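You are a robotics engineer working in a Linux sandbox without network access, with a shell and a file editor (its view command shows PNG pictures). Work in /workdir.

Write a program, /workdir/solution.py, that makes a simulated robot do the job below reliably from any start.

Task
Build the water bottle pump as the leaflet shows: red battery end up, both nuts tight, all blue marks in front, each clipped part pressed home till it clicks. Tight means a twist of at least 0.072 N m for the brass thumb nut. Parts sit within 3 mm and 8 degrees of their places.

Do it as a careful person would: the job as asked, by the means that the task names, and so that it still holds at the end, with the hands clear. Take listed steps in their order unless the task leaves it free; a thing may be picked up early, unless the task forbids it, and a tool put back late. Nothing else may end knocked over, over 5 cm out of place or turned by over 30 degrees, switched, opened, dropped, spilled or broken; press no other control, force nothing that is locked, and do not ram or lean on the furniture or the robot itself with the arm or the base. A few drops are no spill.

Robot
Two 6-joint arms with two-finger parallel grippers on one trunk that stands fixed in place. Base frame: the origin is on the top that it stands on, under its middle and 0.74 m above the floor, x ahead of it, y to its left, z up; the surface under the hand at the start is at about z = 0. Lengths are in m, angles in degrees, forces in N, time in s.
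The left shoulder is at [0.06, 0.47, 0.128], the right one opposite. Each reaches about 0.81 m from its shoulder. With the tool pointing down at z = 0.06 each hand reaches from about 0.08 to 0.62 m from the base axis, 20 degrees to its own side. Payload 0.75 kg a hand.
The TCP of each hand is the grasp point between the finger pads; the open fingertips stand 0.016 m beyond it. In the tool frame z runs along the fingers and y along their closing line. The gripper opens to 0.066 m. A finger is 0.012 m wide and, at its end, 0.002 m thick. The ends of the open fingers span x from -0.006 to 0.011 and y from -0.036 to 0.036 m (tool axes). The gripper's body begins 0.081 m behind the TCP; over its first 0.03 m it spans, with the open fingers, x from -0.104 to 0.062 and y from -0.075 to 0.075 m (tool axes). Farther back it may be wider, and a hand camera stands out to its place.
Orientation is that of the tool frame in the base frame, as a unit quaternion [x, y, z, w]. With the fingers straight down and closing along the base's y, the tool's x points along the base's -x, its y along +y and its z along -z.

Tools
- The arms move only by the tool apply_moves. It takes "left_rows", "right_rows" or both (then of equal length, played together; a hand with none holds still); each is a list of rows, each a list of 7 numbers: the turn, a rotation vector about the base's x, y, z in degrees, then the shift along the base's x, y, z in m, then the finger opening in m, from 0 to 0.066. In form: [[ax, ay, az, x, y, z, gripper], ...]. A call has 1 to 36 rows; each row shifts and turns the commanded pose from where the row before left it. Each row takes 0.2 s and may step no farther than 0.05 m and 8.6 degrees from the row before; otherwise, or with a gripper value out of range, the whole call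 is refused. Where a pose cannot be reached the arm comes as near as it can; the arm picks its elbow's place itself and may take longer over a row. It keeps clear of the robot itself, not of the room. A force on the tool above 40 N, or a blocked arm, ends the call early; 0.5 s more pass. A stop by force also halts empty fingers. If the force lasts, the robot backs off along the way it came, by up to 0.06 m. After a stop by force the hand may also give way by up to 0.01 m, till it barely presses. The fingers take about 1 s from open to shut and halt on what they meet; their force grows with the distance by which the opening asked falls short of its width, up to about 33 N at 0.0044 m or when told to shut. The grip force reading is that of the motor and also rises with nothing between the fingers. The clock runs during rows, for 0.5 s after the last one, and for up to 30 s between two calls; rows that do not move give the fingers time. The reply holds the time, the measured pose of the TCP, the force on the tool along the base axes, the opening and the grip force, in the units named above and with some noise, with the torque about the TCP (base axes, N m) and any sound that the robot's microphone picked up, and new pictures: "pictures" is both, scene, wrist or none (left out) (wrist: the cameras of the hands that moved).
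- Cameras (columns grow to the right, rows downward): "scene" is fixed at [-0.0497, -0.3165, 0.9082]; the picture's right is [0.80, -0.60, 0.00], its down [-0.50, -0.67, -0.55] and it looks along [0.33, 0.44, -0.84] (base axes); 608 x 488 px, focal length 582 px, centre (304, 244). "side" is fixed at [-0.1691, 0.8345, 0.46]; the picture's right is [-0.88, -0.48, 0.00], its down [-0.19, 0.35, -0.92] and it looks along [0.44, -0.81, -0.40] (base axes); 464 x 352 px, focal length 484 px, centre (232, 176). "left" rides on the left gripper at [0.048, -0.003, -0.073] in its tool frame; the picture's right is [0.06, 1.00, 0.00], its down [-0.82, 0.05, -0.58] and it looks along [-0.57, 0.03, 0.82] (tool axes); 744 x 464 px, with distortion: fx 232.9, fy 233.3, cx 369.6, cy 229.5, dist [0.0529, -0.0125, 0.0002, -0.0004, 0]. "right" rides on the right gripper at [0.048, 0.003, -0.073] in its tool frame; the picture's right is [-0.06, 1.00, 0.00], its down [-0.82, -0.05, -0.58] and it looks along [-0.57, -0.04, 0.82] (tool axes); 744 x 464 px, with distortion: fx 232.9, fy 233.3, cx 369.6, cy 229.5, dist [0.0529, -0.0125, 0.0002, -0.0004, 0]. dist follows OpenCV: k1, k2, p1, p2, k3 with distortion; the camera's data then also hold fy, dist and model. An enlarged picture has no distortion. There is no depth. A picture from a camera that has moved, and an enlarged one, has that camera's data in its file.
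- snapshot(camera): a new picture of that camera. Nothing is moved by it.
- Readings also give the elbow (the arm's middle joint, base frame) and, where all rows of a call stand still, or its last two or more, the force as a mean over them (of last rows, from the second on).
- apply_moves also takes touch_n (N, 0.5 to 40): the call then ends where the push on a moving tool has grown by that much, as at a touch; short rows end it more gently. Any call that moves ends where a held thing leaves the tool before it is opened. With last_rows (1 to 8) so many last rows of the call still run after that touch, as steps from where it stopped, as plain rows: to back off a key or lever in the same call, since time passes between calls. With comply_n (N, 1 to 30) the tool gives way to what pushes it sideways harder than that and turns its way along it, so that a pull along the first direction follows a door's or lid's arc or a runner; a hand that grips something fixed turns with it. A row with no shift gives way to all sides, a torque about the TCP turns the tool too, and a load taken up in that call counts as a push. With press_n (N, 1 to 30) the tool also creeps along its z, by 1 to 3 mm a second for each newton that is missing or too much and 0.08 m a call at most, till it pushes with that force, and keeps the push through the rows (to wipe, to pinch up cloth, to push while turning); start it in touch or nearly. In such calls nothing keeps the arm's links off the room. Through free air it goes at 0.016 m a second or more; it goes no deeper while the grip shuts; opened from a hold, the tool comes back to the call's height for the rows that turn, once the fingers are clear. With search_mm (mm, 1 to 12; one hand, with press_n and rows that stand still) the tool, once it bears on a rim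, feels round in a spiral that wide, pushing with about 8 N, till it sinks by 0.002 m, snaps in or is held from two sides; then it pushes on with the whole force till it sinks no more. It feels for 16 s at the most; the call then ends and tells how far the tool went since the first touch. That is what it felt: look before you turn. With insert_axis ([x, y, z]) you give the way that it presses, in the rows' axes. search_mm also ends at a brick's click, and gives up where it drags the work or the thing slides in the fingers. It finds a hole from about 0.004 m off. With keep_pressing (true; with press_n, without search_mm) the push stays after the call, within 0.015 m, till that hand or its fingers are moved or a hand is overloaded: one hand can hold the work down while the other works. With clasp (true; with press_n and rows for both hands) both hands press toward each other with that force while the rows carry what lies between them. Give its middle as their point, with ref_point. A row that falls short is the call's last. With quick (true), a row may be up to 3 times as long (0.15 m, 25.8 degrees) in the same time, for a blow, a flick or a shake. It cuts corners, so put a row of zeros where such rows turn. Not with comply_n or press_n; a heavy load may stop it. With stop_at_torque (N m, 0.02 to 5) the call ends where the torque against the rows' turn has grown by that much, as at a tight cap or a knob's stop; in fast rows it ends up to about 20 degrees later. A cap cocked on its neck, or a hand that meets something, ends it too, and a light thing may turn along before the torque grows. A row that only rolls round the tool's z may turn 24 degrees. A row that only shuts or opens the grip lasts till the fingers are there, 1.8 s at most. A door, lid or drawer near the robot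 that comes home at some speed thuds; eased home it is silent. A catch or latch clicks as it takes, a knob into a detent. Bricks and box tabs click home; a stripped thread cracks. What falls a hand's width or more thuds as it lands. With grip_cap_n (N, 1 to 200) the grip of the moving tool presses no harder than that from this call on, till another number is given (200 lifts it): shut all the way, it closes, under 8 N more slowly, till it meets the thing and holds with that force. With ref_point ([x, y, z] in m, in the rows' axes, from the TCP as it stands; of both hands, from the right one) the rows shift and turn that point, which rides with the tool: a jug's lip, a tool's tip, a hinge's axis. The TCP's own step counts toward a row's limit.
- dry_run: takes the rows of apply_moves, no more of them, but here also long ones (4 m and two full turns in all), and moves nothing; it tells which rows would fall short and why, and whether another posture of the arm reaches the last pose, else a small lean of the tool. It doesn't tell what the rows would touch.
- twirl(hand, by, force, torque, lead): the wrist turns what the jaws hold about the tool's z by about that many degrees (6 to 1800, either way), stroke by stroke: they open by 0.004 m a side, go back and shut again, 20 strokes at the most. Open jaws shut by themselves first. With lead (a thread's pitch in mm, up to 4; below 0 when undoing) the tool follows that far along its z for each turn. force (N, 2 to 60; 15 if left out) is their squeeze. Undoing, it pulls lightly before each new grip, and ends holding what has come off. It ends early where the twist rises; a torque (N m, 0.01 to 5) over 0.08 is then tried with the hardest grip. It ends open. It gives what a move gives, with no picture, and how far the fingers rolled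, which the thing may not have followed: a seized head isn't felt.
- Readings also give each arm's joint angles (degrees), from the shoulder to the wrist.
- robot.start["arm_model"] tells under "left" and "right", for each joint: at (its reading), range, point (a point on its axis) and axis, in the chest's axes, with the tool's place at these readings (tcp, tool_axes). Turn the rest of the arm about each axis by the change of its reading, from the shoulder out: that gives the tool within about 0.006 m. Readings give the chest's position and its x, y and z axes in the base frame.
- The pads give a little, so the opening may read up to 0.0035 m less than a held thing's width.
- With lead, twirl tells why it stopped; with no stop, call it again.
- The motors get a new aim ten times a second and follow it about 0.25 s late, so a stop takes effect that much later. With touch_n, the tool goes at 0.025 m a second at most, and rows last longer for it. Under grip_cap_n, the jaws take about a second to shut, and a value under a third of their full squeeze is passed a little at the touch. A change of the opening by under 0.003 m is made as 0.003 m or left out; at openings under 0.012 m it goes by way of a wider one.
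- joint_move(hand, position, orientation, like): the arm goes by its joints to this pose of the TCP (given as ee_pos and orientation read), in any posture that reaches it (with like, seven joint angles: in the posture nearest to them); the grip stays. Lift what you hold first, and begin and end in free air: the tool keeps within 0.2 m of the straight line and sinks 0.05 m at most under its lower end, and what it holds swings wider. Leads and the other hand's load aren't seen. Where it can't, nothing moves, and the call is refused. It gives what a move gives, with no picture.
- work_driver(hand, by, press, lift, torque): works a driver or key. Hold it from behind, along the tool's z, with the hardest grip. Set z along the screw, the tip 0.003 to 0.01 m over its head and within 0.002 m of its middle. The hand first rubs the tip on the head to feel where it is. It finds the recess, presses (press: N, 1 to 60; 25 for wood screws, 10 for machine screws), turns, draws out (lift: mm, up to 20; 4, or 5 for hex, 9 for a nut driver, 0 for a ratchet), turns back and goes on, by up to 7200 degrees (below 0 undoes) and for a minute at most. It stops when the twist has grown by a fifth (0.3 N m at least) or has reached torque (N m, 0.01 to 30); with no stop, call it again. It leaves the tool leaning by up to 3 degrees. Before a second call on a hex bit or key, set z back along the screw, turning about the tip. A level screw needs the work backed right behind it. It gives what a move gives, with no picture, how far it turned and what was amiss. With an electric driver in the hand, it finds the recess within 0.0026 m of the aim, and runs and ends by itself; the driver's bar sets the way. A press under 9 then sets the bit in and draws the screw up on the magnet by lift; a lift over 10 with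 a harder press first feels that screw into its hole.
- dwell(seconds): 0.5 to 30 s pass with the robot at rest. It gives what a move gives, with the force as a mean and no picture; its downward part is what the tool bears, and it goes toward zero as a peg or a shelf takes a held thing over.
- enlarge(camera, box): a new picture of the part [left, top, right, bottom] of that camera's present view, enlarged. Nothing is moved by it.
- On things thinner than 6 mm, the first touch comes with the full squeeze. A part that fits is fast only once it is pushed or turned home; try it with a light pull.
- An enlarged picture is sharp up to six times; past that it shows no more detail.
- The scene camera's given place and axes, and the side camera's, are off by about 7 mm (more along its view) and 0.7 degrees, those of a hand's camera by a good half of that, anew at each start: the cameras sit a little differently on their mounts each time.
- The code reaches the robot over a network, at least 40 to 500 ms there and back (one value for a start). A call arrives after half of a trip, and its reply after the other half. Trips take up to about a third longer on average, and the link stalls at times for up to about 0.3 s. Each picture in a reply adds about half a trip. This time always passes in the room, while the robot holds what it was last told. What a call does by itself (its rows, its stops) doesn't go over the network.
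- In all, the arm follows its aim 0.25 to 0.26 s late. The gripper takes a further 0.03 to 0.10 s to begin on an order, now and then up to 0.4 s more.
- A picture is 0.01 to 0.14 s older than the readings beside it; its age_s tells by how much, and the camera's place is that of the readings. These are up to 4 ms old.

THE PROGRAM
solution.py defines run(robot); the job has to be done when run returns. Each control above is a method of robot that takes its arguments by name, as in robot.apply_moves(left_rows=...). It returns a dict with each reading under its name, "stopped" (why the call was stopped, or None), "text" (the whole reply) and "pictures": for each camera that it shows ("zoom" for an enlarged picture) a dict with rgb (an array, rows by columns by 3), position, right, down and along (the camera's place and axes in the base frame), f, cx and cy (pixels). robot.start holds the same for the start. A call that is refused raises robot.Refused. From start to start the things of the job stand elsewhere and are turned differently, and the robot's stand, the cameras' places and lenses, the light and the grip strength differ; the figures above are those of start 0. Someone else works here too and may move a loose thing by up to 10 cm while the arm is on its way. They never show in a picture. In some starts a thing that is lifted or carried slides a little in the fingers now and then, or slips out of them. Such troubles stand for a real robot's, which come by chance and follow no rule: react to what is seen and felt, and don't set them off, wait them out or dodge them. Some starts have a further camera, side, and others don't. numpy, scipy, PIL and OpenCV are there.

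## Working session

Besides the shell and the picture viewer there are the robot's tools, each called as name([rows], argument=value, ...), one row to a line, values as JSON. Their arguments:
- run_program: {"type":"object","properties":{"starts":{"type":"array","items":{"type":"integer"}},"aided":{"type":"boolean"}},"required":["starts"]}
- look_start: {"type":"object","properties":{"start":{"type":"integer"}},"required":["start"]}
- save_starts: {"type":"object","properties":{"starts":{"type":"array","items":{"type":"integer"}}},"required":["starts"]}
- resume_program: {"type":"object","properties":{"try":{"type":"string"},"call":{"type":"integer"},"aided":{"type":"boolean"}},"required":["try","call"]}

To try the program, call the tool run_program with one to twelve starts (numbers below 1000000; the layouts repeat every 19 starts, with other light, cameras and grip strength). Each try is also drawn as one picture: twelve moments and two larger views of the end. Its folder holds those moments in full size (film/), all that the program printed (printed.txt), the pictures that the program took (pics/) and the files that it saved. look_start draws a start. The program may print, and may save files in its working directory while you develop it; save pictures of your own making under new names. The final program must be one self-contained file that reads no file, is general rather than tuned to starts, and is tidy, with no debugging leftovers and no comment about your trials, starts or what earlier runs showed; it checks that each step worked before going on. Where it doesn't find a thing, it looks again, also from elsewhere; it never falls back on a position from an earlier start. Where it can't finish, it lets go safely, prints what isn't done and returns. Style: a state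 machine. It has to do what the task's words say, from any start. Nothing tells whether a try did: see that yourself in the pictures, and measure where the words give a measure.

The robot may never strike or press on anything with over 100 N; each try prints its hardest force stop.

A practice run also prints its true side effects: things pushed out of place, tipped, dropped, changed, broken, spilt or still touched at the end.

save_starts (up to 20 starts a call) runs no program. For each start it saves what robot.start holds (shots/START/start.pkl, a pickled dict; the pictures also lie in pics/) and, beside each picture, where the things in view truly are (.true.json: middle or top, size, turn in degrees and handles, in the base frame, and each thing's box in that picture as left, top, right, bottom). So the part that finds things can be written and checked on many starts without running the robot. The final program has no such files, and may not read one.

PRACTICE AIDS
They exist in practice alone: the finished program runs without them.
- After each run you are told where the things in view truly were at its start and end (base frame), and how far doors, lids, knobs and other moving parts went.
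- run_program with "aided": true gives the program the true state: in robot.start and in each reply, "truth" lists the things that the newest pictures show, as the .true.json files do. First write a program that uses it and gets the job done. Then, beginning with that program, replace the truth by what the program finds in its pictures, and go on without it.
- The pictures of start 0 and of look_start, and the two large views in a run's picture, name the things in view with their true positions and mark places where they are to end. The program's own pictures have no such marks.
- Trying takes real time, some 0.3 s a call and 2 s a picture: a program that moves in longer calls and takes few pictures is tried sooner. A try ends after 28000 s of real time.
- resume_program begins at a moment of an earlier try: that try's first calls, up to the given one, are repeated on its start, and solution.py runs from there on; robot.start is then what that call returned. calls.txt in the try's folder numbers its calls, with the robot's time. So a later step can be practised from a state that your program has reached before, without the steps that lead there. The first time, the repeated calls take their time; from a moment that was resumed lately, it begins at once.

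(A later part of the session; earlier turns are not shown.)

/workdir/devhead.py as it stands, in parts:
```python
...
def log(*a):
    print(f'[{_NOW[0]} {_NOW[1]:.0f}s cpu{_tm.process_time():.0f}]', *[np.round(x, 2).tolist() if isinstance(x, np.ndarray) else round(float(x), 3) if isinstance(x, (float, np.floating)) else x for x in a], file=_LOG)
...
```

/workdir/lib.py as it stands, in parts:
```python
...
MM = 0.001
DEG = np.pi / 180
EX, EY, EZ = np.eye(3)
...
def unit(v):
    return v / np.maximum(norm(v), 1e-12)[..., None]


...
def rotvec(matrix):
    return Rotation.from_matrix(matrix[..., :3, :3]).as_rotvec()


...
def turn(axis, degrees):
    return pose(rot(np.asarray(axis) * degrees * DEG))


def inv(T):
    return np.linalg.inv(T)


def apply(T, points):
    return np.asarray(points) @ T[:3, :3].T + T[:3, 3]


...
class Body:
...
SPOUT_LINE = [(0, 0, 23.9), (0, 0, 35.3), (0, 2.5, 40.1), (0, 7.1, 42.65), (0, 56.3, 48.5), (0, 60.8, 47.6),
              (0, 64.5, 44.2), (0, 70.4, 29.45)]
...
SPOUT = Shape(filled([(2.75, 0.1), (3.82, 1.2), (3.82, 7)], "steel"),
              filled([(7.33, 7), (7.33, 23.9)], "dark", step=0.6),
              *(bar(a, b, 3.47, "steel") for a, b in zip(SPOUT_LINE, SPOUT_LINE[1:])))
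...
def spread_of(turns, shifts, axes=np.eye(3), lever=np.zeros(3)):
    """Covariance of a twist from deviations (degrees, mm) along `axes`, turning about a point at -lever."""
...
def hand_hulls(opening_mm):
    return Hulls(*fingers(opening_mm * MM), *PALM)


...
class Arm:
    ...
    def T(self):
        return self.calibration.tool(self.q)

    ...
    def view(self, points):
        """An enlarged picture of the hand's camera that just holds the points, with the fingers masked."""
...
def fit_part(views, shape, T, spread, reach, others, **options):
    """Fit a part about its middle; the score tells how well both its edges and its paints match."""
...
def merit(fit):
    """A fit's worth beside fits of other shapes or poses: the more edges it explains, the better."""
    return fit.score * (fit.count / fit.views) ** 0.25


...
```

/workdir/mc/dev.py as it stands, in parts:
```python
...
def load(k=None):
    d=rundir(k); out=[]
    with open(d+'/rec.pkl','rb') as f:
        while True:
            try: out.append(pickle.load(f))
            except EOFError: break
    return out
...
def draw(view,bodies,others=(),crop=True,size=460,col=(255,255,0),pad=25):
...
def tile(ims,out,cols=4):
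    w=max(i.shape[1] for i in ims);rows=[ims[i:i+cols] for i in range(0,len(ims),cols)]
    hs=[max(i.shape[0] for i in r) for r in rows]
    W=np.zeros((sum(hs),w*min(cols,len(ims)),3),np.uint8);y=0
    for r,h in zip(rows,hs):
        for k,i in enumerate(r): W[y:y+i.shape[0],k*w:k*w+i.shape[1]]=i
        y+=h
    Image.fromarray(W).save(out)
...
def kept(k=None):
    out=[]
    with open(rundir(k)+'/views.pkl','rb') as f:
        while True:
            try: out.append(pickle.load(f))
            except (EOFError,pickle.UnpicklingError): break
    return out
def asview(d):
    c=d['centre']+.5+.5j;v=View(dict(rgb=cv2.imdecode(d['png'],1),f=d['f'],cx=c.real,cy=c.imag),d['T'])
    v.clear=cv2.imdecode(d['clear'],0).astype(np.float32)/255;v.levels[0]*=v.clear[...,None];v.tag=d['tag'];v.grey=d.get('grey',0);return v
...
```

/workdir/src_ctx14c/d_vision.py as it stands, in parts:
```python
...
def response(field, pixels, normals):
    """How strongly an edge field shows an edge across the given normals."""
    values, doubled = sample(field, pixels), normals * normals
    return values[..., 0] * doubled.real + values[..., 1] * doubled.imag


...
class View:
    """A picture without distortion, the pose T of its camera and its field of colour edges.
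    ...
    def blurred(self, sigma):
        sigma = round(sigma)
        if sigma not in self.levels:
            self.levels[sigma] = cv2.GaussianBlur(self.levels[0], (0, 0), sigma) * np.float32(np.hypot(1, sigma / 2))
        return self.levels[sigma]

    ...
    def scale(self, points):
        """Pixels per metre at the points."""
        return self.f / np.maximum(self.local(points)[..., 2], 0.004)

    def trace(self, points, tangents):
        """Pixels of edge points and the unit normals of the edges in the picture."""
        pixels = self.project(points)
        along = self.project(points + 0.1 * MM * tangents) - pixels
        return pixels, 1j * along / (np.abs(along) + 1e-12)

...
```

View /workdir/v/a.png

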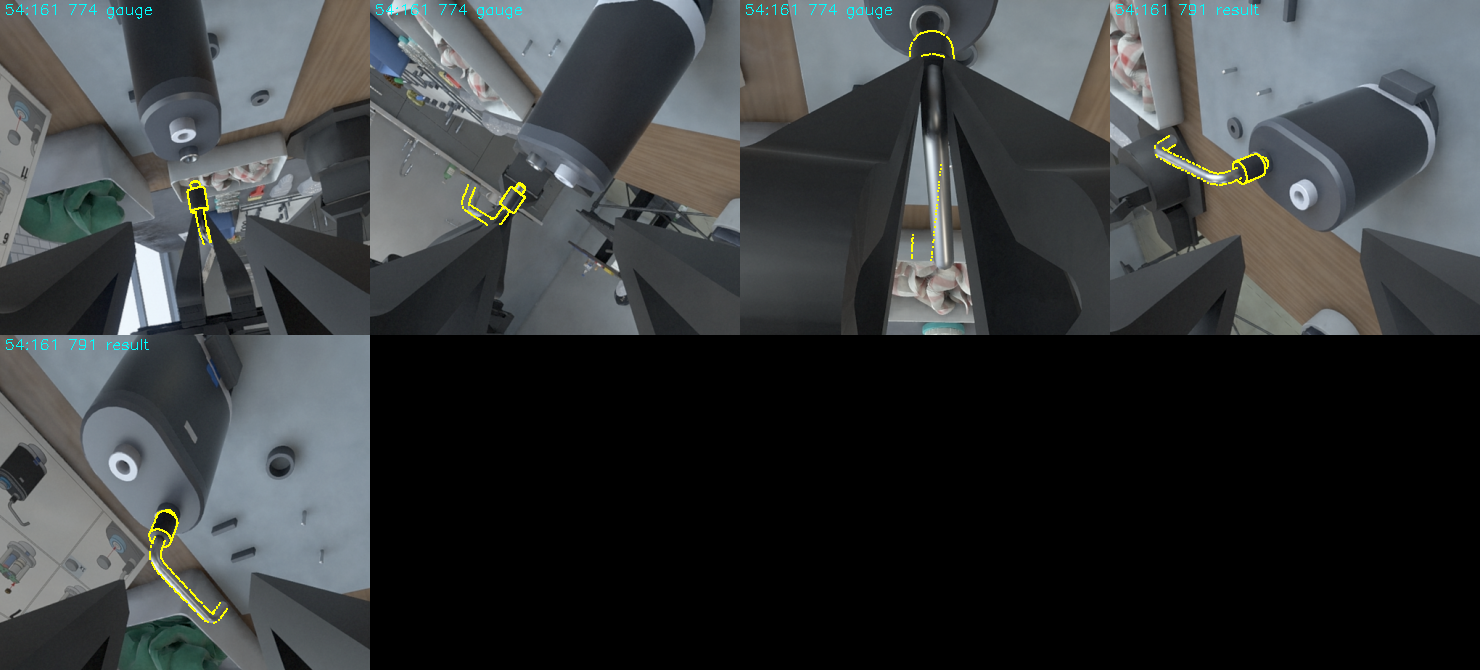

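```bash
cd /workdir && cat dev.py sh2.py; grep -n "def fit_part" -B2 -A40 src/*.py | cut -d- -f3- | cut -c1-170; grep -n "def merit" -A4 src/[dgf]*.py | cut -c1-200; grep -n "def spread_of" -A10 src/*.py | cut -c1-200
```

```text
import pickle,glob,os,json,sys
import numpy as np, cv2
from PIL import Image
from lib import *
np.set_printoptions(precision=2,suppress=True,linewidth=200)
def rundir(k):
    if os.path.isdir(str(k)): return k
    if k in (None,'last'): return sorted(glob.glob('/workdir/runs/*'),key=os.path.getmtime)[-1]
    k=str(k)
    if ':' in k:
        a,b=k.split(':'); return sorted(glob.glob(f'/workdir/runs/{int(a):03d}_start{b}'))[0]
    return sorted(glob.glob(f'/workdir/runs/{int(k):03d}_*'))[0]
def load(k=None):
    d=rundir(k); out=[]
    with open(d+'/rec.pkl','rb') as f:
        while True:
            try: out.append(pickle.load(f))
            except EOFError: break
    return out
def chains(s=None):
    s=s or pickle.load(open('/workdir/shots/1/start.pkl','rb'))
    return {h:Chain(s['arm_model'][h],np.array(s['chest position'])) for h in ('left','right')}
def rd(r,h='left'): return pose(Rotation.from_quat(r[h+'_orientation']).as_matrix(),r[h+'_ee_pos'])
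def loadp(k=None):
    """records with lazily loaded pictures: p['file']"""
    d=rundir(k);R=load(k)
    import collections
    G=collections.defaultdict(dict)
    for f in glob.glob(d+'/pics/*.png'):
        n,c=os.path.basename(f)[:-4].split('_',1);G[int(n)][c]=f
    ns=iter(sorted(G))
    for n,kw,r in R:
        if r['pictures']:
            g=G[next(ns,None)]
            for c,p in r['pictures'].items(): p['file']=g.get(c)
    return R
def pic(p):
    return dict(p,rgb=np.array(Image.open(p['file']).convert('RGB')))
def draw(view,bodies,others=(),crop=True,size=460,col=(255,255,0),pad=25):
    E=visible_edges(view,bodies,others,most=3000)
    px=view.project(E[0]);px=px[view.shows(E[0])] if len(px) else px;H,W=view.clear.shape
    l,t,r,b=0,0,W,H
    if crop and len(px):
        l,r=int(max(0,px.real.min()-pad)),int(min(W,px.real.max()+pad));t,b=int(max(0,px.imag.min()-pad)),int(min(H,px.imag.max()+pad))
    s=size/max(r-l,b-t)
    im=(255*(view.rgb[t:b,l:r]/255.)**0.7).astype(np.uint8)
    im=cv2.resize(im,None,fx=s,fy=s,interpolation=cv2.INTER_CUBIC if s>1 else cv2.INTER_AREA)
    for p in px:
        x,y=int((p.real+.5-l)*s),int((p.imag+.5-t)*s)
        if 0<=x<im.shape[1] and 0<=y<im.shape[0]: im[y:y+1+(size>500),x:x+2]=col
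    return im
def tile(ims,out,cols=4):
    w=max(i.shape[1] for i in ims);rows=[ims[i:i+cols] for i in range(0,len(ims),cols)]
    hs=[max(i.shape[0] for i in r) for r in rows]
    W=np.zeros((sum(hs),w*min(cols,len(ims)),3),np.uint8);y=0
    for r,h in zip(rows,hs):
        for k,i in enumerate(r): W[y:y+i.shape[0],k*w:k*w+i.shape[1]]=i
        y+=h
    Image.fromarray(W).save(out)
def undist(p):
    p=pic(p) if p.get('rgb') is None else p
    if 'dist' not in p: return p
    K=np.array([[p['f'],0,p['cx']-.5],[0,p['fy'],p['cy']-.5],[0,0,1]]);K2=K.copy();K2[1,1]=p['f']
    return dict(p,rgb=cv2.undistort(p['rgb'],K,p['dist'],None,K2))
U6=np.array([DEG]*3+[MM]*3)
def trueframe(s): return shift(.345,.035 if int(s)%19 in(4,6,9,12,17,18) else .085,.009)
def ortho(v,T,a,b,ra,rb,res,grid=10,gam=.55):
    """plane through T's origin spanned by axes a (right), b (up); mm"""
    x,y=np.meshgrid(np.arange(*ra,res),np.arange(rb[1],rb[0],-res))
    im=sample(v.rgb,v.project(apply(T,(x[...,None]*a+y[...,None]*b)*MM)));im=(255*(im/255.)**gam).astype(np.uint8);o=im.copy()
    for u in range(-(-ra[0]//grid)*grid,ra[1],grid):
        c=int((u-ra[0])/res);cv2.line(o,(c,0),(c,len(o)),(255,255,0));cv2.putText(im,str(u),(c-10,12),0,.38,(0,255,255))
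    for u in range(-(-rb[0]//grid)*grid,rb[1],grid):
        c=int((rb[1]-u)/res);cv2.line(o,(0,c),(o.shape[1],c),(255,255,0));cv2.putText(im,str(u),(0,c-2),0,.38,(0,255,255))
    return cv2.addWeighted(im,.8,o,.2,0)
import lib
lib.trace=lambda *a:None;lib.UNITS=UNITS=U6;lib.keep=lambda *a:None
def kept(k=None):
    out=[]
    with open(rundir(k)+'/views.pkl','rb') as f:
        while True:
            try: out.append(pickle.load(f))
            except (EOFError,pickle.UnpicklingError): break
    return out
def asview(d):
    c=d['centre']+.5+.5j;v=View(dict(rgb=cv2.imdecode(d['png'],1),f=d['f'],cx=c.real,cy=c.imag),d['T'])
    v.clear=cv2.imdecode(d['clear'],0).astype(np.float32)/255;v.levels[0]*=v.clear[...,None];v.tag=d['tag'];v.grey=d.get('grey',0);return v
def describe(t):
    if t is None: return 'held'
    z = t.tool[:3, 2]; x = t.tool[:3, 0]
    return f"{t.arm.name[0]}({t.tool[0,3]*100:.0f},{t.tool[1,3]*100:.0f} t{angle(z,-EZ)/DEG:.0f}@{np.arctan2(z[1],z[0])/DEG:.0f} x@{np.arctan2(x[1],x[0])/DEG:.0f} p{angle(t.grasp.T[:3,2],-EZ)/DEG:.0f} c{t.grasp.cost} o{(t.opening-t.grasp.width)*500:.1f})"
lib.describe=describe
class Fake:
    Refused=ValueError
def offline(r,n=None,cls=None):
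    d=rundir(r);fs=sorted(glob.glob(d+'/ck_*.pkl'),key=lambda f:int(f.split('_')[-1][:-4]));f=fs[-1] if n is None else f'{d}/ck_{n}.pkl'
    n=int(f.split('_')[-1][:-4]);R=load(r);ro=Fake();D=pickle.load(open(f,'rb'))
    ro.start=D.get('reply') or R[n][2];src=open('/workdir/devhead.py').read();g=dict(vars(lib),_pk=pickle,_NOW=[0,0]);exec(src[src.index('def restore'):src.index('def guarded')],g)
    return g['restore'](cls or lib.Scout,ro,f)
def truecell(s,cls=None,seed=None):
    from tru import things
    ro=Fake();ro.start=pickle.load(open('/workdir/shots/1/start.pkl','rb'));c=(cls or lib.Job)(ro);c.lay_out(trueframe(s));c.fence(CLUTTER)
    N={'board':'circuit'}
    for t in things(s):
        n=t['name'].split()[-1];n=N.get(n,n) if 'parts' not in t['name'] else ''
        p=next((p for p in c.parts if p.name==n and p.T is None),None)
        if p:
            tl=t.get('tilt',0);tl=tl if tl>60 else 0
            p.T=shift(*t['centre'])@turn(EZ,t['yaw']+90)@turn(EY,-tl*(-1 if n=='motor' and 'FLIP' not in os.environ else 1))@shift(*-p.shape.middle)
            if n=='spout':
                Ts=[p.T@shift(*p.shape.middle)@turn(EZ,a)@shift(*-p.shape.middle) for a in range(-25,26)]
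                g=[c.zones.distance(apply(T,p.shape.hull)).min() for T in Ts];p.T=shift(z=max(0,-max(g)))@Ts[np.argmax(g)] if tl else p.T
            if 5<t.get('tilt',0)<60: p.T[2,3]=.009
    for a in c.arms:
        if seed is not None: a.calibration.adopt(np.random.default_rng([seed,s,len(a.name)]).normal(size=18)*a.calibration.DOUBT*np.r_[np.ones(6)*.8,np.ones(6)*.4,np.zeros(6)])
        a.q=c.home(a)
    return c
from dev import *
# sh2.py RUN:start@call,call[/tag] ...
ims=[]
for a in sys.argv[1:]:
    r,rest=a.split('@');calls,_,tags=rest.partition('/');calls=[int(x) for x in calls.split(',')]
    for d in kept(r):
        t=d['tag']
        if d['call'] in calls and t[0]!='identify' and (not tags or t[0] in tags):
            for v in d['views']:
                im=draw(asview(v),[Body(BASE if t[0]=='pump' else KINDS[t[1]].shape,t[2])],crop=False,size=540)[:,85:-85].copy()
                cv2.putText(im,f"{r} {d['call']} {t[0]}",(4,14),0,.5,(0,255,255));ims.append(im)
tile(ims,'v/a.png',4)


src/g_find.py:97:def fit_part(views, shape, T, spread, reach, others, **options):
    """Fit a part about its middle; the score tells how well both its edges and its paints match."""
    middle = shift(*shape.middle)
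    fit = fit_bodies(views, [Body(shape, T)], T @ middle, spread, reach, others, **options)
    fit.T = fit.T @ inv(middle)
    fit.score *= paint_match(views, Body(shape, fit.T), others) ** 0.7
    return fit


def ranged(views, shape, T, ray):
    """T moved along a ray to where the views agree with it best."""
    steps, scores = np.arange(-0.022, 0.012, 0.001), 0
    for view in views:
        points, tangents = visible_edges(view, [Body(shape, T)], most=110, border=300)
        if len(points):
            edges = view.blurred(0.5 * MM * view.scale(T[:3, 3]))
            scores += response(edges, *view.trace(points + steps[:, None, None] * ray, tangents)).mean(1)
    return shift(*steps[np.argmax(scores - 2 * np.abs(steps))] * ray) @ T


def merit(fit):
    """A fit's worth beside fits of other shapes or poses: the more edges it explains, the better."""
    return fit.score * (fit.count / fit.views) ** 0.25


def recognise(views, kind, frame, known, ray, leaning=False):
    """The best fit of the kind to what the first view shows along the ray; the other views have to agree."""
    shape, view = kind.shape, views[0]
    starts = sorted(placings(kind, frame, view, ray, leaning), key=lambda start: -start[0])[:16]
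    starts.sort(key=lambda start: -start[0] * (0.2 + paint_match([view], Body(shape, start[1]))))
    best = Fit(None, 0.0, 0, None)
    for _, T in starts[:6]:
        middle = apply(T, shape.middle)
        seconds = [other for other in views[1:] if other.shows(ball(middle, 0.4 * shape.radius)).all()][:2]
        near = [body for body in known[1:]
                if any(in_line(body, other.eye, middle, shape.radius) for other in (view, *seconds))]
        fit = fit_part([view], shape, T, spread_of(7, [6, 6, 4]), 0.15 * shape.radius, near, tries=2, guesses=12)
        if seconds and fit.score > 0.6 * best.score + 0.1:
            T = ranged(seconds, shape, fit.T, unit(middle - view.eye))
            fit = fit_part([view, *seconds], shape, T, spread_of(10, 6), 0, near)
        best = max(best, fit, key=merit)
src/g_find.py:117:def merit(fit):
src/g_find.py-118-    """A fit's worth beside fits of other shapes or poses: the more edges it explains, the better."""
src/g_find.py-119-    return fit.score * (fit.count / fit.views) ** 0.25
src/g_find.py-120-
src/g_find.py-121-
src/d_vision.py:177:def spread_of(turns, shifts, axes=np.eye(3), lever=np.zeros(3)):
src/d_vision.py-178-    """Covariance of a twist from deviations (degrees, mm) along `axes`, turning about a point at -lever."""
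src/d_vision.py-179-    basis = np.zeros((6, 6))
src/d_vision.py-180-    basis[:3, :3] = axes * turns * DEG
src/d_vision.py-181-    basis[3:, 3:] = axes * shifts * MM
src/d_vision.py-182-    basis[3:, :3] = np.cross(basis[:3, :3].T, lever).T
src/d_vision.py-183-    return basis @ basis.T
src/d_vision.py-184-
src/d_vision.py-185-
src/d_vision.py-186-@dataclass
src/d_vision.py-187-class Fit:
```

```bash
cd /workdir && sed -n 100,260p src/d_vision.py; sed -n 70,96p src/g_find.py
```

```text
    def outline(self, points):
        """The convex outline of those points that lie before the camera."""
        pixels = self.project(points[self.local(points)[:, 2] > 0.004])
        pixels = np.column_stack([pixels.real, pixels.imag]) if len(pixels) else [[-99, -99]]
        return cv2.convexHull(np.clip(pixels, -3e4, 3e4).astype(np.int32))

    def colours(self, points):
        return log_colour(sample(self.rgb, self.project(points))) - self.grey

    def scale(self, points):
        """Pixels per metre at the points."""
        return self.f / np.maximum(self.local(points)[..., 2], 0.004)

    def trace(self, points, tangents):
        """Pixels of edge points and the unit normals of the edges in the picture."""
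        pixels = self.project(points)
        along = self.project(points + 0.1 * MM * tangents) - pixels
        return pixels, 1j * along / (np.abs(along) + 1e-12)

    def shows(self, points):
        return sample(self.clear, self.project(points)) > 0.99

    def nearest_edges(self, pixels, normals, spread):
        """For each point the offset along its normal of the likeliest edge, and that edge's clarity."""
        reach = int(2.5 * np.max(spread)) + 2
        offsets = np.arange(-reach, reach + 1.0)
        line = pixels[:, None] + offsets * normals[:, None]
        strength = np.sqrt(np.maximum(response(self.field, line, normals[:, None]), 0))
        left, middle, right = strength[:, :-2], strength[:, 1:-1], strength[:, 2:]
        clarity = (middle >= left) * (middle > right) * middle ** 2 / (middle ** 2 + self.noise)
        merit = clarity * middle ** 0.25 * np.exp(-0.5 * (offsets[1:-1] / spread[:, None]) ** 2)
        best = np.arange(len(pixels)), merit.argmax(1)
        curve = np.maximum(2 * middle[best] - left[best] - right[best], 1e-9)
        return offsets[1:-1][best[1]] + np.clip(0.5 * (right[best] - left[best]) / curve, -1, 1), clarity[best]


def unhidden(view, points, outward, bodies):
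    seen = np.ones(len(points), bool)
    for body in bodies:
        seen[seen] = ~body.hides((points + 0.25 * MM * outward)[seen], view.eye)
    return seen


def visible_edges(view, bodies, others=(), most=500, border=60):
    """Points and tangents of the bodies' edges that the view should show."""
    found = []
    for body in bodies:
        points, tangents, outward = body.shape.edges(apply(inv(body.T), view.eye))
        found.append([apply(body.T, points), tangents @ body.T[:3, :3].T, outward @ body.T[:3, :3].T])
    edges = np.concatenate(found, axis=1)
    pixels, (height, width) = view.project(edges[0]), view.clear.shape
    inside = ((np.abs(pixels.real - width / 2) < width / 2 + border)
              & (np.abs(pixels.imag - height / 2) < height / 2 + border))
    across = norm(np.cross(edges[1], unit(edges[0] - view.eye)))
    edges = edges[:, inside & (across > np.arange(len(across)) * 0.618 % 1)]
    if edges.shape[1] > 2 * most:
        edges = edges[:, np.linspace(0, edges.shape[1] - 1, 2 * most).astype(int)]
    return edges[:2, unhidden(view, edges[0], edges[2], [*bodies, *others])]


def paint_match(views, body, others=()):
    """How well the faces that the views should show have their paints; small patches count for more."""
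    points, normals = apply(body.T, body.shape.points), body.shape.normals @ body.T[:3, :3].T
    matches = {}
    for view in views:
        facing = np.flatnonzero(((unit(view.eye - points) * normals).sum(1) > 0.25) & view.shows(points))
        for paint in set(body.shape.paints[facing]):
            chosen = facing[body.shape.paints[facing] == paint]
            chosen = chosen[::1 + len(chosen) // 80]
            chosen = chosen[unhidden(view, points[chosen], normals[chosen], [body, *others])]
            if len(chosen):
                matches.setdefault(paint, []).extend(likeness(view.colours(points[chosen]), paint))
    weights = [np.sqrt(len(values)) for values in matches.values()]
    return np.dot(weights, [np.mean(values) for values in matches.values()]) / max(sum(weights), 1)


def spread_of(turns, shifts, axes=np.eye(3), lever=np.zeros(3)):
    """Covariance of a twist from deviations (degrees, mm) along `axes`, turning about a point at -lever."""
    basis = np.zeros((6, 6))
    basis[:3, :3] = axes * turns * DEG
    basis[3:, 3:] = axes * shifts * MM
    basis[3:, :3] = np.cross(basis[:3, :3].T, lever).T
    return basis @ basis.T


@dataclass
class Fit:
    T: np.ndarray
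    score: float
    count: int
    spread: np.ndarray
    views: int = 1


def refine(sights, start, prior, spread, widths=(1.5, 1.2, 0.8, 0.5, 0.3, 0.2)):
    """Robust least squares for the pose of edges; sights are (view, points, tangents) in the edges' frame."""
    T, stiffness = start, inv(spread)
    result, slack = Fit(T, 0.0, 0, spread), (0.1 if len(sights) == 1 else 0.25) * MM
    for width in widths:
        H, g = stiffness.copy(), stiffness @ twist_between(T, prior)
        agreement, shares = [], []
        for view, points, tangents in sights:
            if len(points) == 0:
                continue
            points, tangents = apply(T, points), tangents @ T[:3, :3].T
            shown = view.shows(points)
            if not shown.any():
                continue
            points = points[shown]
            pixels, normals = view.trace(points, tangents[shown])
            scale = view.scale(points)
            search = np.clip(max(width * MM, slack) * scale, 0.8 + 1.5 * width, 14)
            offsets, clarity = view.nearest_edges(pixels, normals, search)
            radial = -((pixels - view.centre) * normals.conj()).real / view.f
            pull = scale[:, None] * np.column_stack([normals.real, normals.imag, radial]) @ view.T[:3, :3].T
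            J = np.hstack([np.cross(points - T[:3, 3], pull), pull])
            weights = clarity / (1 + (offsets / search) ** 2) ** 2 / (1 + (0.25 * MM * scale) ** 2)
            H += J.T @ (weights[:, None] * J)
            g += J.T @ (weights * offsets)
            agreement.append(clarity * np.exp(-0.5 * offsets ** 2 / (0.6 + (slack * scale) ** 2)))
            bins = (np.angle(normals ** 2) // (np.pi / 6)).astype(int) % 12
            shares.append(np.bincount(bins)[bins] ** -0.5)
            shares[-1] /= shares[-1].mean()
        if not agreement:
            return Fit(T, 0.0, 0, spread)
        T = nudged(T, np.linalg.solve(H, g))
        agreement = np.concatenate(agreement) * np.concatenate(shares)
        result = Fit(T, agreement.sum() / (len(agreement) + 8), len(agreement), inv(H), len(shares))
    return result


def best_shifts(view, points, tangents, reach):
    """Scores and shifts across the line of sight, up to `reach`, that lay edges well onto the picture."""
    thin = max(1, len(points) // 130)
    points, tangents = points[::thin], tangents[::thin]
    pixels, normals = view.trace(points, tangents)
    scale = np.median(view.scale(points))
    pitch = max(1.5, reach * scale / 14)
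    steps = np.arange(-14, 15) * pitch
    steps = steps[np.abs(steps) <= reach * scale + pitch]
    grid = steps + 1j * steps[:, None]
    scores = response(view.blurred(0.6 * pitch), pixels + grid[..., None], normals).mean(-1).astype(np.float32)
    peaks = (scores == cv2.dilate(scores, np.ones((3, 3)))) & (scores > 0.6 * scores.max())
    return [(score, view.T[:3, :2] @ [move.real, move.imag] / scale) for score, move in zip(scores[peaks], grid[peaks])]


def scattered(spread, count):
    """Twists drawn from a covariance, the first of them zero."""
    draws = np.random.default_rng(count).normal(size=(count, 6))
    draws[0] = 0
    return draws @ np.linalg.cholesky(spread).T


def fit_bodies(views, bodies, frame, spread, reach, others=(), tries=3, guesses=1):
    """Fit the pose of a frame that carries the bodies; they may lie `reach` off in the first view."""
    def sights_at(T):
        moved, back = [Body(body.shape, T @ inv(frame) @ body.T) for body in bodies], inv(T)
        edges = [visible_edges(view, moved, others) for view in views]
        return [(view, apply(back, e[0]), e[1] @ T[:3, :3]) for view, e in zip(views, edges)]

    return [turn(EY, tilt) @ turn(EZ, spin) for tilt in range(20, 180, 20)
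            for spin in np.arange(0, 1 if kind.round else 350, 24 / np.sin(tilt * DEG))]


def placings(kind, frame, view, ray, leaning):
    """Scores and poses of ways in which the kind could lie with its telling paint on the ray."""
    shape = kind.shape
    anchors = [shape.points[shape.paints == kind.cue].mean(0)] if kind.cue else [
        part.mean(0) for part in np.array_split(shape.points, int(1 + shape.radius / 0.02))]
    reach = 4 * MM + (0.45 if kind.cue in (None, "dark") else 0.25) * shape.radius
    for way_up in stances(kind, leaning):
        yaws = 1 if kind.round and abs(way_up[2, 2]) > 0.99 else int(np.clip(shape.radius / 0.0012, 12, 36))
        for yaw in np.arange(yaws) * 360 / yaws:
            edges = None
            for anchor in anchors:
                T = turn(EZ, yaw) @ way_up @ shift(*-anchor)
                height, place = -apply(T, shape.hull)[:, 2].min(), frame[:3, 3]
                for _ in range(2):
                    place = view.eye + ray * (floor_height(frame, place) + height - view.eye[2]) / ray[2]
                T = shift(*place) @ T
                if edges is None:
                    edges, origin = visible_edges(view, [Body(shape, T)], most=80, border=300), T[:3, 3]
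                if edges.shape[1] > 8:
                    for score, move in best_shifts(view, edges[0] + T[:3, 3] - origin, edges[1], reach):
                        yield score * edges.shape[1] ** 0.2, shift(*(move - ray * move[2] / ray[2])) @ T
```

```bash
cd /workdir && export OMP_NUM_THREADS=1 OPENBLAS_NUM_THREADS=1 && cat > t44.py <<'EOF'
from dev import *
import re
out=[]
for d in sorted(glob.glob('runs/04[4578]_*')+glob.glob('runs/05[1-9]_*')):
    if not os.path.exists(d+'/log.txt'): continue
    L=open(d+'/log.txt').read()
    res=re.findall(r'RESULT spout \S+ \[\S+ \S+ (\S+),',L);rel=re.findall(r'\[(\d+) [^\]]*\] STATE releasing spout',L)
    if not res or not os.path.exists(f'{d}/ck_{rel[0]}.pkl'): continue
    K=[k for k in kept(d) if k['tag'][0]=='gauge' and k['tag'][1]=='spout' and k['call']<int(rel[0])]
    if not K: continue
    C=pickle.load(open(f'{d}/ck_{rel[0]}.pkl','rb'))
    a=[a for a in C['arms'] if a[3] is not None][0]
    k=K[-1];tool=k['views'][-1]['T']@inv(a[1]['mount'])
    out.append(dict(name=d[6:8]+':'+d.split('start')[1],res=[float(x) for x in res],k=k,tool=tool,grasp=a[0]['grasp'],base=C['base']))
pickle.dump(out,open('spouts.pkl','wb'));print(len(out))
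EOF
python3 t44.py && cat > t45.py <<'EOF'
from dev import *
D=pickle.load(open('spouts.pkl','rb'))
ims=[]
for d in D:
    if abs(d['res'][0])>1.7:
        im=draw(asview(d['k']['views'][-1]),[Body(SPOUT,d['k']['tag'][2])],crop=False,size=700)[:,200:-200].copy()
        cv2.putText(im,f"{d['name']} {d['res'][0]}",(4,14),0,.5,(0,255,255));ims.append(im)
tile(ims,'v/a.png',5)
EOF
python3 t45.py
```

```text
78
```

View /workdir/v/a.png

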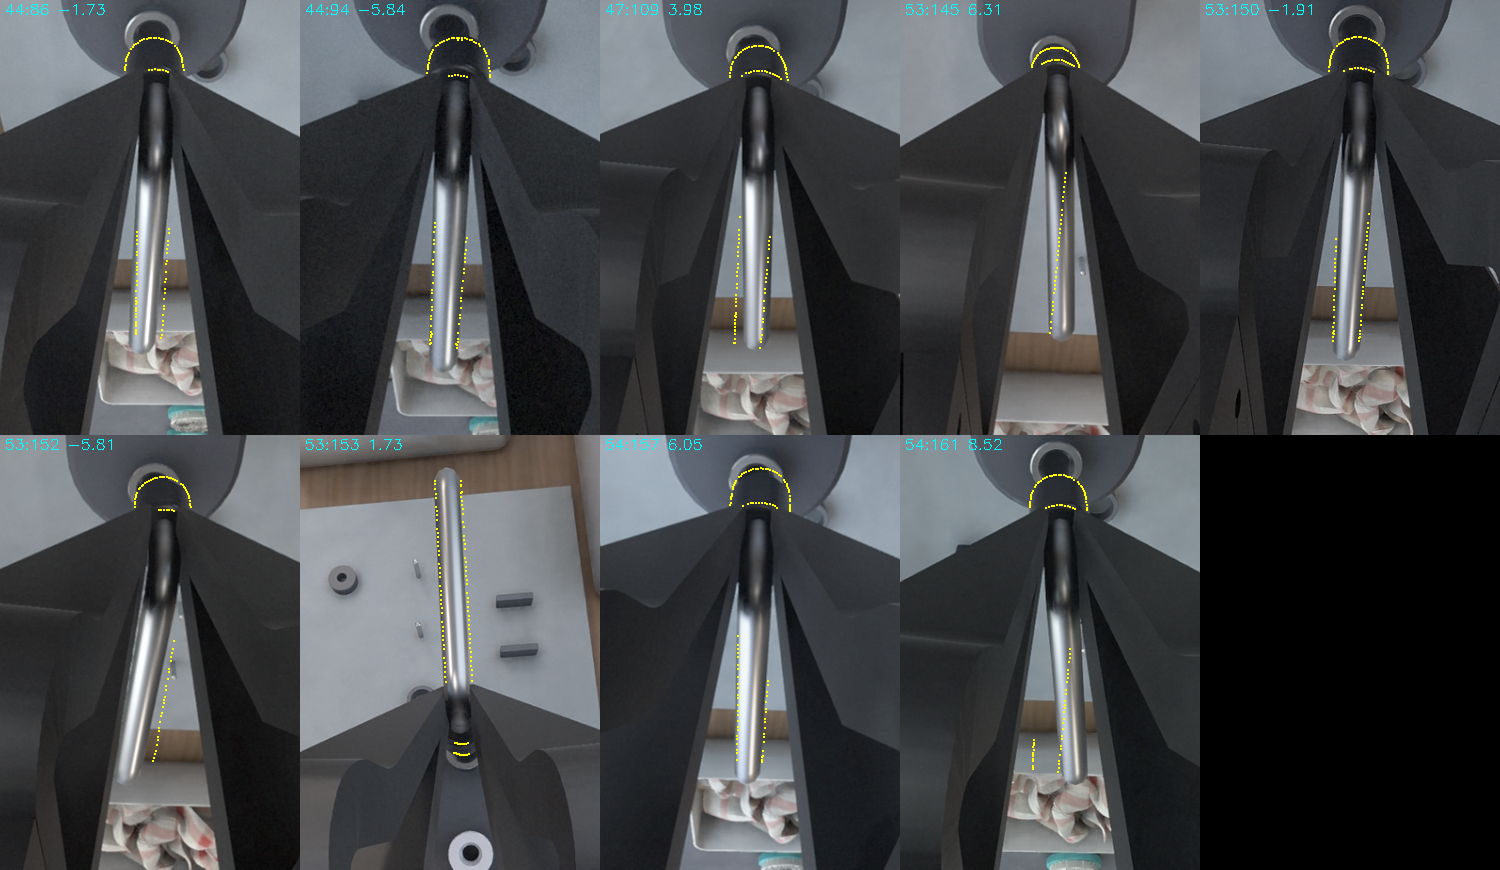

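```bash
cd /workdir && sed -n 260,290p src/d_vision.py
```

```text
    sights = sights_at(frame)
    view, points, tangents = sights[0]
    starts = []
    if reach > 0 and len(points) > 8:
        middle = points.mean(0)
        ray = unit(apply(frame, middle) - view.eye)
        for twist in scattered(spread, guesses):
            T = nudged(frame, twist)
            aside = apply(frame, middle) - apply(T, middle)
            T = shift(*(aside - ray * (aside @ ray))) @ T
            starts += [(score, shift(*move) @ T)
                       for score, move in best_shifts(view, apply(T, points), tangents @ T[:3, :3].T, reach)]
    starts = [T for _, T in sorted(starts, key=lambda start: -start[0])[:tries]] or [frame]
    best = max((refine(sights, T, frame, spread) for T in starts), key=lambda fit: fit.score)
    return refine(sights_at(best.T), best.T, frame, spread, widths=(0.6, 0.3, 0.2, 0.15, 0.15))


def board_guesses(view):
    """Fits of the board to a picture that shows the table, the best first."""
    rim = BOARD.solids[0].rim(2)[:2, ::3]
    points, tangents = apply(BOARD.solids[0].at, rim[0]), rim[1]
    places = np.stack(np.meshgrid(np.arange(0.15, 0.56, 0.01), np.arange(-0.3, 0.31, 0.01), BOARD_TOP), -1)
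    edges, peaks = view.blurred(5 * MM * view.scale(places.mean((0, 1, 2)))), []
    for yaw in range(-30, 31, 2):
        T = turn(EZ, yaw)
        scores = response(edges, *view.trace(apply(T, points) + places, apply(T, tangents))).mean(-1).astype(np.float32)
        tops = scores == cv2.dilate(scores, np.ones((5, 5)))
        peaks += [(score, shift(*place[0]) @ T) for score, place in zip(scores[tops], places[tops])]
    fits = [fit_bodies([view], [Body(shape, T) for shape in (BOARD, BASE, *HOLDERS)], T, spread_of([0.7, 0.7, 2], 15),
                       0.015, tries=4, guesses=20)
```

```bash
cd /workdir && export OMP_NUM_THREADS=1 OPENBLAS_NUM_THREADS=1 && cat > t46.py <<'EOF'
from dev import *
D=pickle.load(open('spouts.pkl','rb'))
rows=[]
for d in D:
    V=[asview(v) for v in d['k']['views']];T=d['k']['tag'][2];hand=[Body(hand_hulls(6),d['tool'])]
    row=[d['res'][0]]
    for views,scr in (([V[-1]],[]),(V[:-1],hand)):
        ys=np.arange(-10,11,2.5)
        fits=[fit_part(views,SPOUT,T@turn(EZ,y),spread_of([.3,.3,1.5],.2,T[:3,:3],T[:3,:3]@SPOUT.middle),0,scr) for y in ys]
        for key in (merit,lambda f:f.score*f.count):
            f=max(fits,key=key);row.append(rotvec(inv(T)@f.T)[2]/DEG)
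        if len(views)==1: F=fits
    m=[merit(a)*merit(b) for a,b in zip(F,fits)];row.append(rotvec(inv(T)@F[np.argmax(m)].T)[2]/DEG)
    rows.append(row)
    if np.abs(row).max()>2.2: print(d['name'],len(d['res']),np.array(row))
R=np.array(rows);ok=np.array([len(d['res'])==1 or d['name']=='53:152' for d in D])
print((R[ok,1:]-R[ok,:1]).std(0),np.abs(R[ok,1:]-R[ok,:1]).max(0),R[ok,0].std())
EOF
time python3 t46.py
```

```text
44:86 1 [-1.73 -1.73 -1.73 -7.39  9.95 -1.73]
44:90 1 [-0.03  0.26  0.26 -5.75  0.09  0.26]
44:91 1 [ 0.78 -3.11 -3.11  0.05  0.05 -3.11]
44:94 2 [-5.84  0.47  0.47  9.17 -0.01  0.47]
44:97 1 [-0.12 -1.67 -1.67  0.05 -4.51 -1.67]
45:100 1 [ 0.87 -0.22 -0.22  0.05 -3.67 -0.22]
45:102 1 [-0.33 -6.17  0.75  0.07  0.07  0.75]
45:78 1 [-0.06 -8.23 -8.23  0.11  0.11 -8.23]
45:98 1 [-1.29 -1.88 -1.88  3.87  3.87 -1.88]
47:109 1 [3.98 2.37 2.37 3.58 3.58 2.37]
47:110 1 [ 0.82 -3.48  0.72 -0.04 -0.04  0.72]
47:113 1 [ 0.61 -0.02 -0.02  0.06 -3.51 -0.02]
47:115 1 [-1.2  -2.23 -2.23 -6.94 -6.94 -2.23]
51:131 1 [-0.06  0.48  0.48  6.66 -0.34  0.48]
53:145 1 [6.31 6.   6.   6.93 6.93 6.  ]
53:147 1 [0.7  2.3  2.3  0.02 0.02 2.3 ]
53:150 1 [-1.91  0.2   0.2  -5.9   7.07  0.2 ]
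53:152 2 [-5.81 -2.38  2.48 -0.02 -0.02 -2.38]
54:156 1 [-0.14 -0.42  2.9  -0.03 -0.03 -0.42]
54:157 2 [ 6.05 -0.38 -0.38 -0.01 -0.01 -0.38]
54:161 1 [8.52 8.32 3.2  7.51 7.51 8.32]
54:165 1 [ 0.12 -9.14 -9.14  0.02  0.02 -0.61]
[1.96 2.17 1.86 2.36 1.42] [ 9.26  9.26  6.72 11.68  8.17] 1.6409097837380784
real	0m48.598s
user	0m48.404s
sys	0m0.180s
```

```bash
cd /workdir && export OMP_NUM_THREADS=1 OPENBLAS_NUM_THREADS=1 && sed -n 50,99p src/d_vision.py && cat > t47.py <<'EOF'
from dev import *
D=pickle.load(open('spouts.pkl','rb'))
rows=[]
ys=np.arange(-11,11.1,.5)
for d in D:
    v=d['k']['views'][-1];T=d['k']['tag'][2]
    c=v['centre']+.5+.5j;view=View(dict(rgb=cv2.imdecode(v['png'],1),f=v['f'],cx=c.real,cy=c.imag),v['T'])
    row=[d['res'][0]]
    for blur in (.15,.3,.5):
        S=[]
        for y in ys:
            axis=apply(T@turn(EZ,y),np.linspace(SPOUT_LINE[3],SPOUT_LINE[4],50)[10:]*MM)
            along=unit(axis[-1]-axis[0]);aside=3.47*MM*unit(np.cross(along,axis-view.eye))
            E=view.blurred(blur*MM*view.scale(axis.mean(0)))
            S.append([response(E,*view.trace(axis+s*aside,along)) for s in (1,-1)])
        S=np.array(S)
        row+= [ys[S.mean(2).sum(1).argmax()],ys[S.mean(2).min(1).argmax()],ys[np.sqrt(np.maximum(S,0)).mean(2).prod(1).argmax()]]
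    rows.append(row)
    if np.abs(row).max()>3: print(d['name'],len(d['res']),np.array(row))
R=np.array(rows);ok=np.array([len(d['res'])==1 or d['name']=='53:152' for d in D])
print((R[ok,1:]-R[ok,:1]).std(0),np.abs(R[ok,1:]-R[ok,:1]).max(0),R[ok,0].std())
EOF
time python3 t47.py
```

```text
                                        PAINTS[paint], (0.3, 0.08, 5)):
        result = result * np.clip(0.5 + np.minimum(value - low, high - value) / ease, 0, 1)
    return result


class View:
    """A picture without distortion, the pose T of its camera and its field of colour edges.

    Pixels are complex numbers.  The field holds each edge's strength at twice its angle."""

    def __init__(self, picture, T, masks=(), grey=0.0):
        self.rgb, self.T, self.f, self.grey = picture["rgb"], T, picture["f"], grey
        self.centre = complex(picture["cx"], picture["cy"]) - (0.5 + 0.5j)
        self.clear = np.ones(self.rgb.shape[:2], np.float32)
        self.clear[:3], self.clear[-3:], self.clear[:, :3], self.clear[:, -3:] = 0, 0, 0, 0
        for corners in masks:
            cv2.fillConvexPoly(self.clear, self.outline(corners), 0)
        tones = cv2.GaussianBlur(np.sqrt(self.rgb.astype(np.float32) + 12), (0, 0), 0.9)
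        gx, gy = cv2.Scharr(tones, -1, 1, 0, scale=1 / 32), cv2.Scharr(tones, -1, 0, 1, scale=1 / 32)
        total = np.ones((1, 3), np.float32)
        self.field = cv2.merge([cv2.transform(gx * gx - gy * gy, total), cv2.transform(2 * gx * gy, total)])
        strength = cv2.magnitude(self.field[..., 0], self.field[..., 1])
        self.noise = 8 * np.median(strength[::5, ::5]) + 0.004
        self.levels = {0: self.field * (self.clear / (strength + 2 * self.noise))[..., None]}

    @property
    def eye(self):
        return self.T[:3, 3]

    def blurred(self, sigma):
        sigma = round(sigma)
        if sigma not in self.levels:
            self.levels[sigma] = cv2.GaussianBlur(self.levels[0], (0, 0), sigma) * np.float32(np.hypot(1, sigma / 2))
        return self.levels[sigma]

    def local(self, points):
        return (points - self.eye) @ self.T[:3, :3]

    def project(self, points):
        local = self.local(points)
        return self.centre + self.f * (local[..., 0] + 1j * local[..., 1]) / np.maximum(local[..., 2], 0.004)

    def ray(self, pixel):
        offset = (pixel - self.centre) / self.f
        return self.T[:3, :3] @ unit(np.array([offset.real, offset.imag, 1]))

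    def centrality(self, pixel):
        """1 well inside the picture, less toward its border."""
        height, width = self.clear.shape
        return min(1, 0.3 + min(pixel.real, width - pixel.real, pixel.imag, height - pixel.imag) / 120)
44:86 1 [-1.73 -8.   -8.   -8.   -8.   -8.   -8.   -8.   -8.   -8.  ]
44:87 1 [-0.71 -6.5   9.   -6.5  -6.5   9.   -6.5  -6.5   0.5  -6.5 ]
44:88 1 [ 0.44  1.   -4.5  -4.5   1.   -4.5  -4.5  -6.   -6.   -6.  ]
44:90 1 [-0.03  1.   -5.5  -5.5   1.   -5.5  -5.5   1.    0.5   1.  ]
44:91 1 [0.78 6.5  6.5  6.5  6.5  6.5  6.5  6.5  8.5  6.5 ]
44:94 2 [-5.84  0.5   8.5   0.5   0.5   8.5   0.5   0.5  -0.5   0.  ]
44:95 1 [-0.16  7.    7.    7.    7.    7.    7.    6.5  -1.   -1.  ]
44:96 1 [  0.72 -10.    -9.5   -9.5  -10.    -9.5   -9.5   -1.5  -10.    -9.5 ]
45:100 1 [ 0.87  5.    5.    5.    5.    5.    5.    5.   -1.5   5.  ]
45:102 1 [-0.33  7.    7.    7.5   7.    7.    7.5  -0.5  -1.   -1.  ]
45:103 1 [ 0.45  0.    0.    0.    0.    0.    0.   -7.5  -7.5  -7.5 ]
45:104 1 [1.37 0.5  7.   0.5  0.5  7.   0.5  0.5  0.   0.  ]
45:76 1 [-0.18 -5.   -5.   -5.   -5.   -5.   -5.   -5.   -5.5  -5.5 ]
45:77 1 [ 0.54 -7.5  -7.5  -7.5  -7.5  -7.5  -7.5  -7.5  -1.   -7.5 ]
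45:78 1 [-0.06 -7.   -7.   -7.   -7.   -7.   -7.   -7.   -7.   -7.  ]
45:99 1 [-0.71  0.5  -6.    0.5   0.5  -6.    0.5   0.5   0.5   0.5 ]
47:105 1 [-0.38 -6.   -6.   -6.   -6.   -6.   -6.   -6.    0.5  -6.  ]
47:107 1 [-0.01  7.5   7.5   7.5   7.5   7.5   7.5   0.   -0.5  -0.5 ]
47:109 1 [3.98 2.5  2.5  2.5  2.5  2.5  2.5  2.5  2.   2.5 ]
47:112 1 [-0.01  1.   -6.   -6.    1.   -6.   -6.   -6.   -6.   -6.  ]
47:113 1 [ 0.61 -8.    8.   -8.   -8.    8.   -8.   -8.   -8.   -8.  ]
47:115 1 [-1.2 -3.5 -4.  -4.  -3.5 -4.  -4.  -4.  -4.5 -4. ]
47:116 2 [-0.9  1.5 -6.5  1.5  1.5 -6.5  1.5  1.   0.5  1. ]
48:106 1 [-0.99 -7.5  -7.5  -7.5  -7.5  -7.5  -7.5  -7.5  -7.5  -7.5 ]
48:117 1 [0.85 9.5  0.5  0.5  9.5  0.5  0.5  0.5  9.5  0.5 ]
48:118 1 [ 0.66  1.   -5.5   1.    1.   -5.5   1.    1.    0.5   0.5 ]
48:122 4 [ 0.51 -6.   -6.   -6.   -6.   -6.   -6.   -6.   -6.   -6.  ]
48:123 1 [ 0.32 -6.   -6.   -6.   -6.   -6.   -6.   -6.    1.   -6.  ]
48:124 1 [ 0.05 -7.5  -7.5  -7.5  -7.5  -7.5  -7.5  -7.5  -1.   -7.5 ]
51:131 1 [-0.06 -7.5  -7.5  -7.5  -7.5  -7.5  -7.5  -7.5  -1.   -7.5 ]
51:132 1 [-0.01  0.    7.5   0.    0.    7.5   0.    0.   -0.5   0.  ]
51:133 1 [ 0.14 -7.5  -7.5  -7.5  -7.5  -7.5  -7.5  -7.5  -1.   -7.5 ]
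51:134 2 [ 0.17  0.    0.    0.    0.    0.    0.    0.   -0.5  -7.  ]
51:135 1 [ 0.14 -6.    0.5  -6.   -6.    0.5  -6.   -6.   -6.   -6.  ]
51:136 1 [ 0.87  0.    0.    0.    0.    0.    0.    0.5  -6.5   0.  ]
51:138 1 [-0.06 -0.5  -0.5  -0.5  -0.5  -0.5  -0.5  -0.5  -9.   -0.5 ]
51:140 1 [ 0.36 -5.5  -5.5  -5.5  -5.5  -5.5  -5.5  -5.5   0.   -5.5 ]
51:141 1 [ 0.88  0.5  -6.5   0.5   0.5  -6.5   0.5   0.5   0.5   0.5 ]
53:143 1 [ 0.32  0.   -7.    0.    0.   -7.    0.    0.   -7.    0.  ]
53:144 1 [ 0.55  0.5  -6.5   0.5   0.5  -6.5   0.5   0.5   0.    0.5 ]
53:145 1 [ 6.31  6.5   7.    6.5   6.5   7.    6.5  11.    7.   11.  ]
53:147 1 [ 0.7 -5.  -5.  -5.  -5.  -5.  -5.  -4.5 -4.5 -4.5]
53:148 1 [-0.58  7.    7.    7.    7.    7.    7.    7.   -9.    7.  ]
53:150 1 [-1.91 -6.5  -6.5  -6.5  -6.5  -6.5  -6.5  -6.    0.5  -6.5 ]
53:151 1 [-0.53 -6.5   8.   -7.   -6.5   8.   -7.   -6.5  -7.   -7.  ]
53:152 2 [-5.81 -3.   -3.5  -3.   -3.   -3.5  -3.   -3.5  -3.5  -3.5 ]
54:155 1 [ 1.13  1.   -5.    1.    1.   -5.    1.    1.    0.5  -5.5 ]
54:156 1 [-0.14 -4.5  -4.5  -4.5  -4.5  -4.5  -4.5  -4.5  -0.5  -4.5 ]
54:157 2 [ 6.05 -0.5  -0.5  -0.5  -0.5  -0.5  -0.5  -0.5  -0.5  -0.5 ]
54:158 1 [-0.46 -7.5  -0.5  -7.5  -7.5  -0.5  -7.5  -7.5  -7.5  -7.5 ]
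54:160 1 [ 0.54 -0.5  -8.   -0.5  -0.5  -8.   -0.5  -0.5  -1.   -0.5 ]
54:161 1 [8.52 8.   8.   8.   8.   8.   8.   8.   8.   8.  ]
54:162 1 [-0.3  1.   1.   1.   1.   1.   1.   1.  -6.5  1. ]
54:164 2 [-0.13 -7.5  -7.5  -7.5  -7.5  -7.5  -7.5  -0.5  -0.5  -0.5 ]
[4.1  4.75 3.98 4.1  4.75 3.98 3.63 3.56 3.66] [10.72 10.22 10.22 10.72 10.22 10.22  8.61 10.72 10.22] 1.6409097837380784
real	0m2.926s
user	0m2.755s
sys	0m0.164s
```

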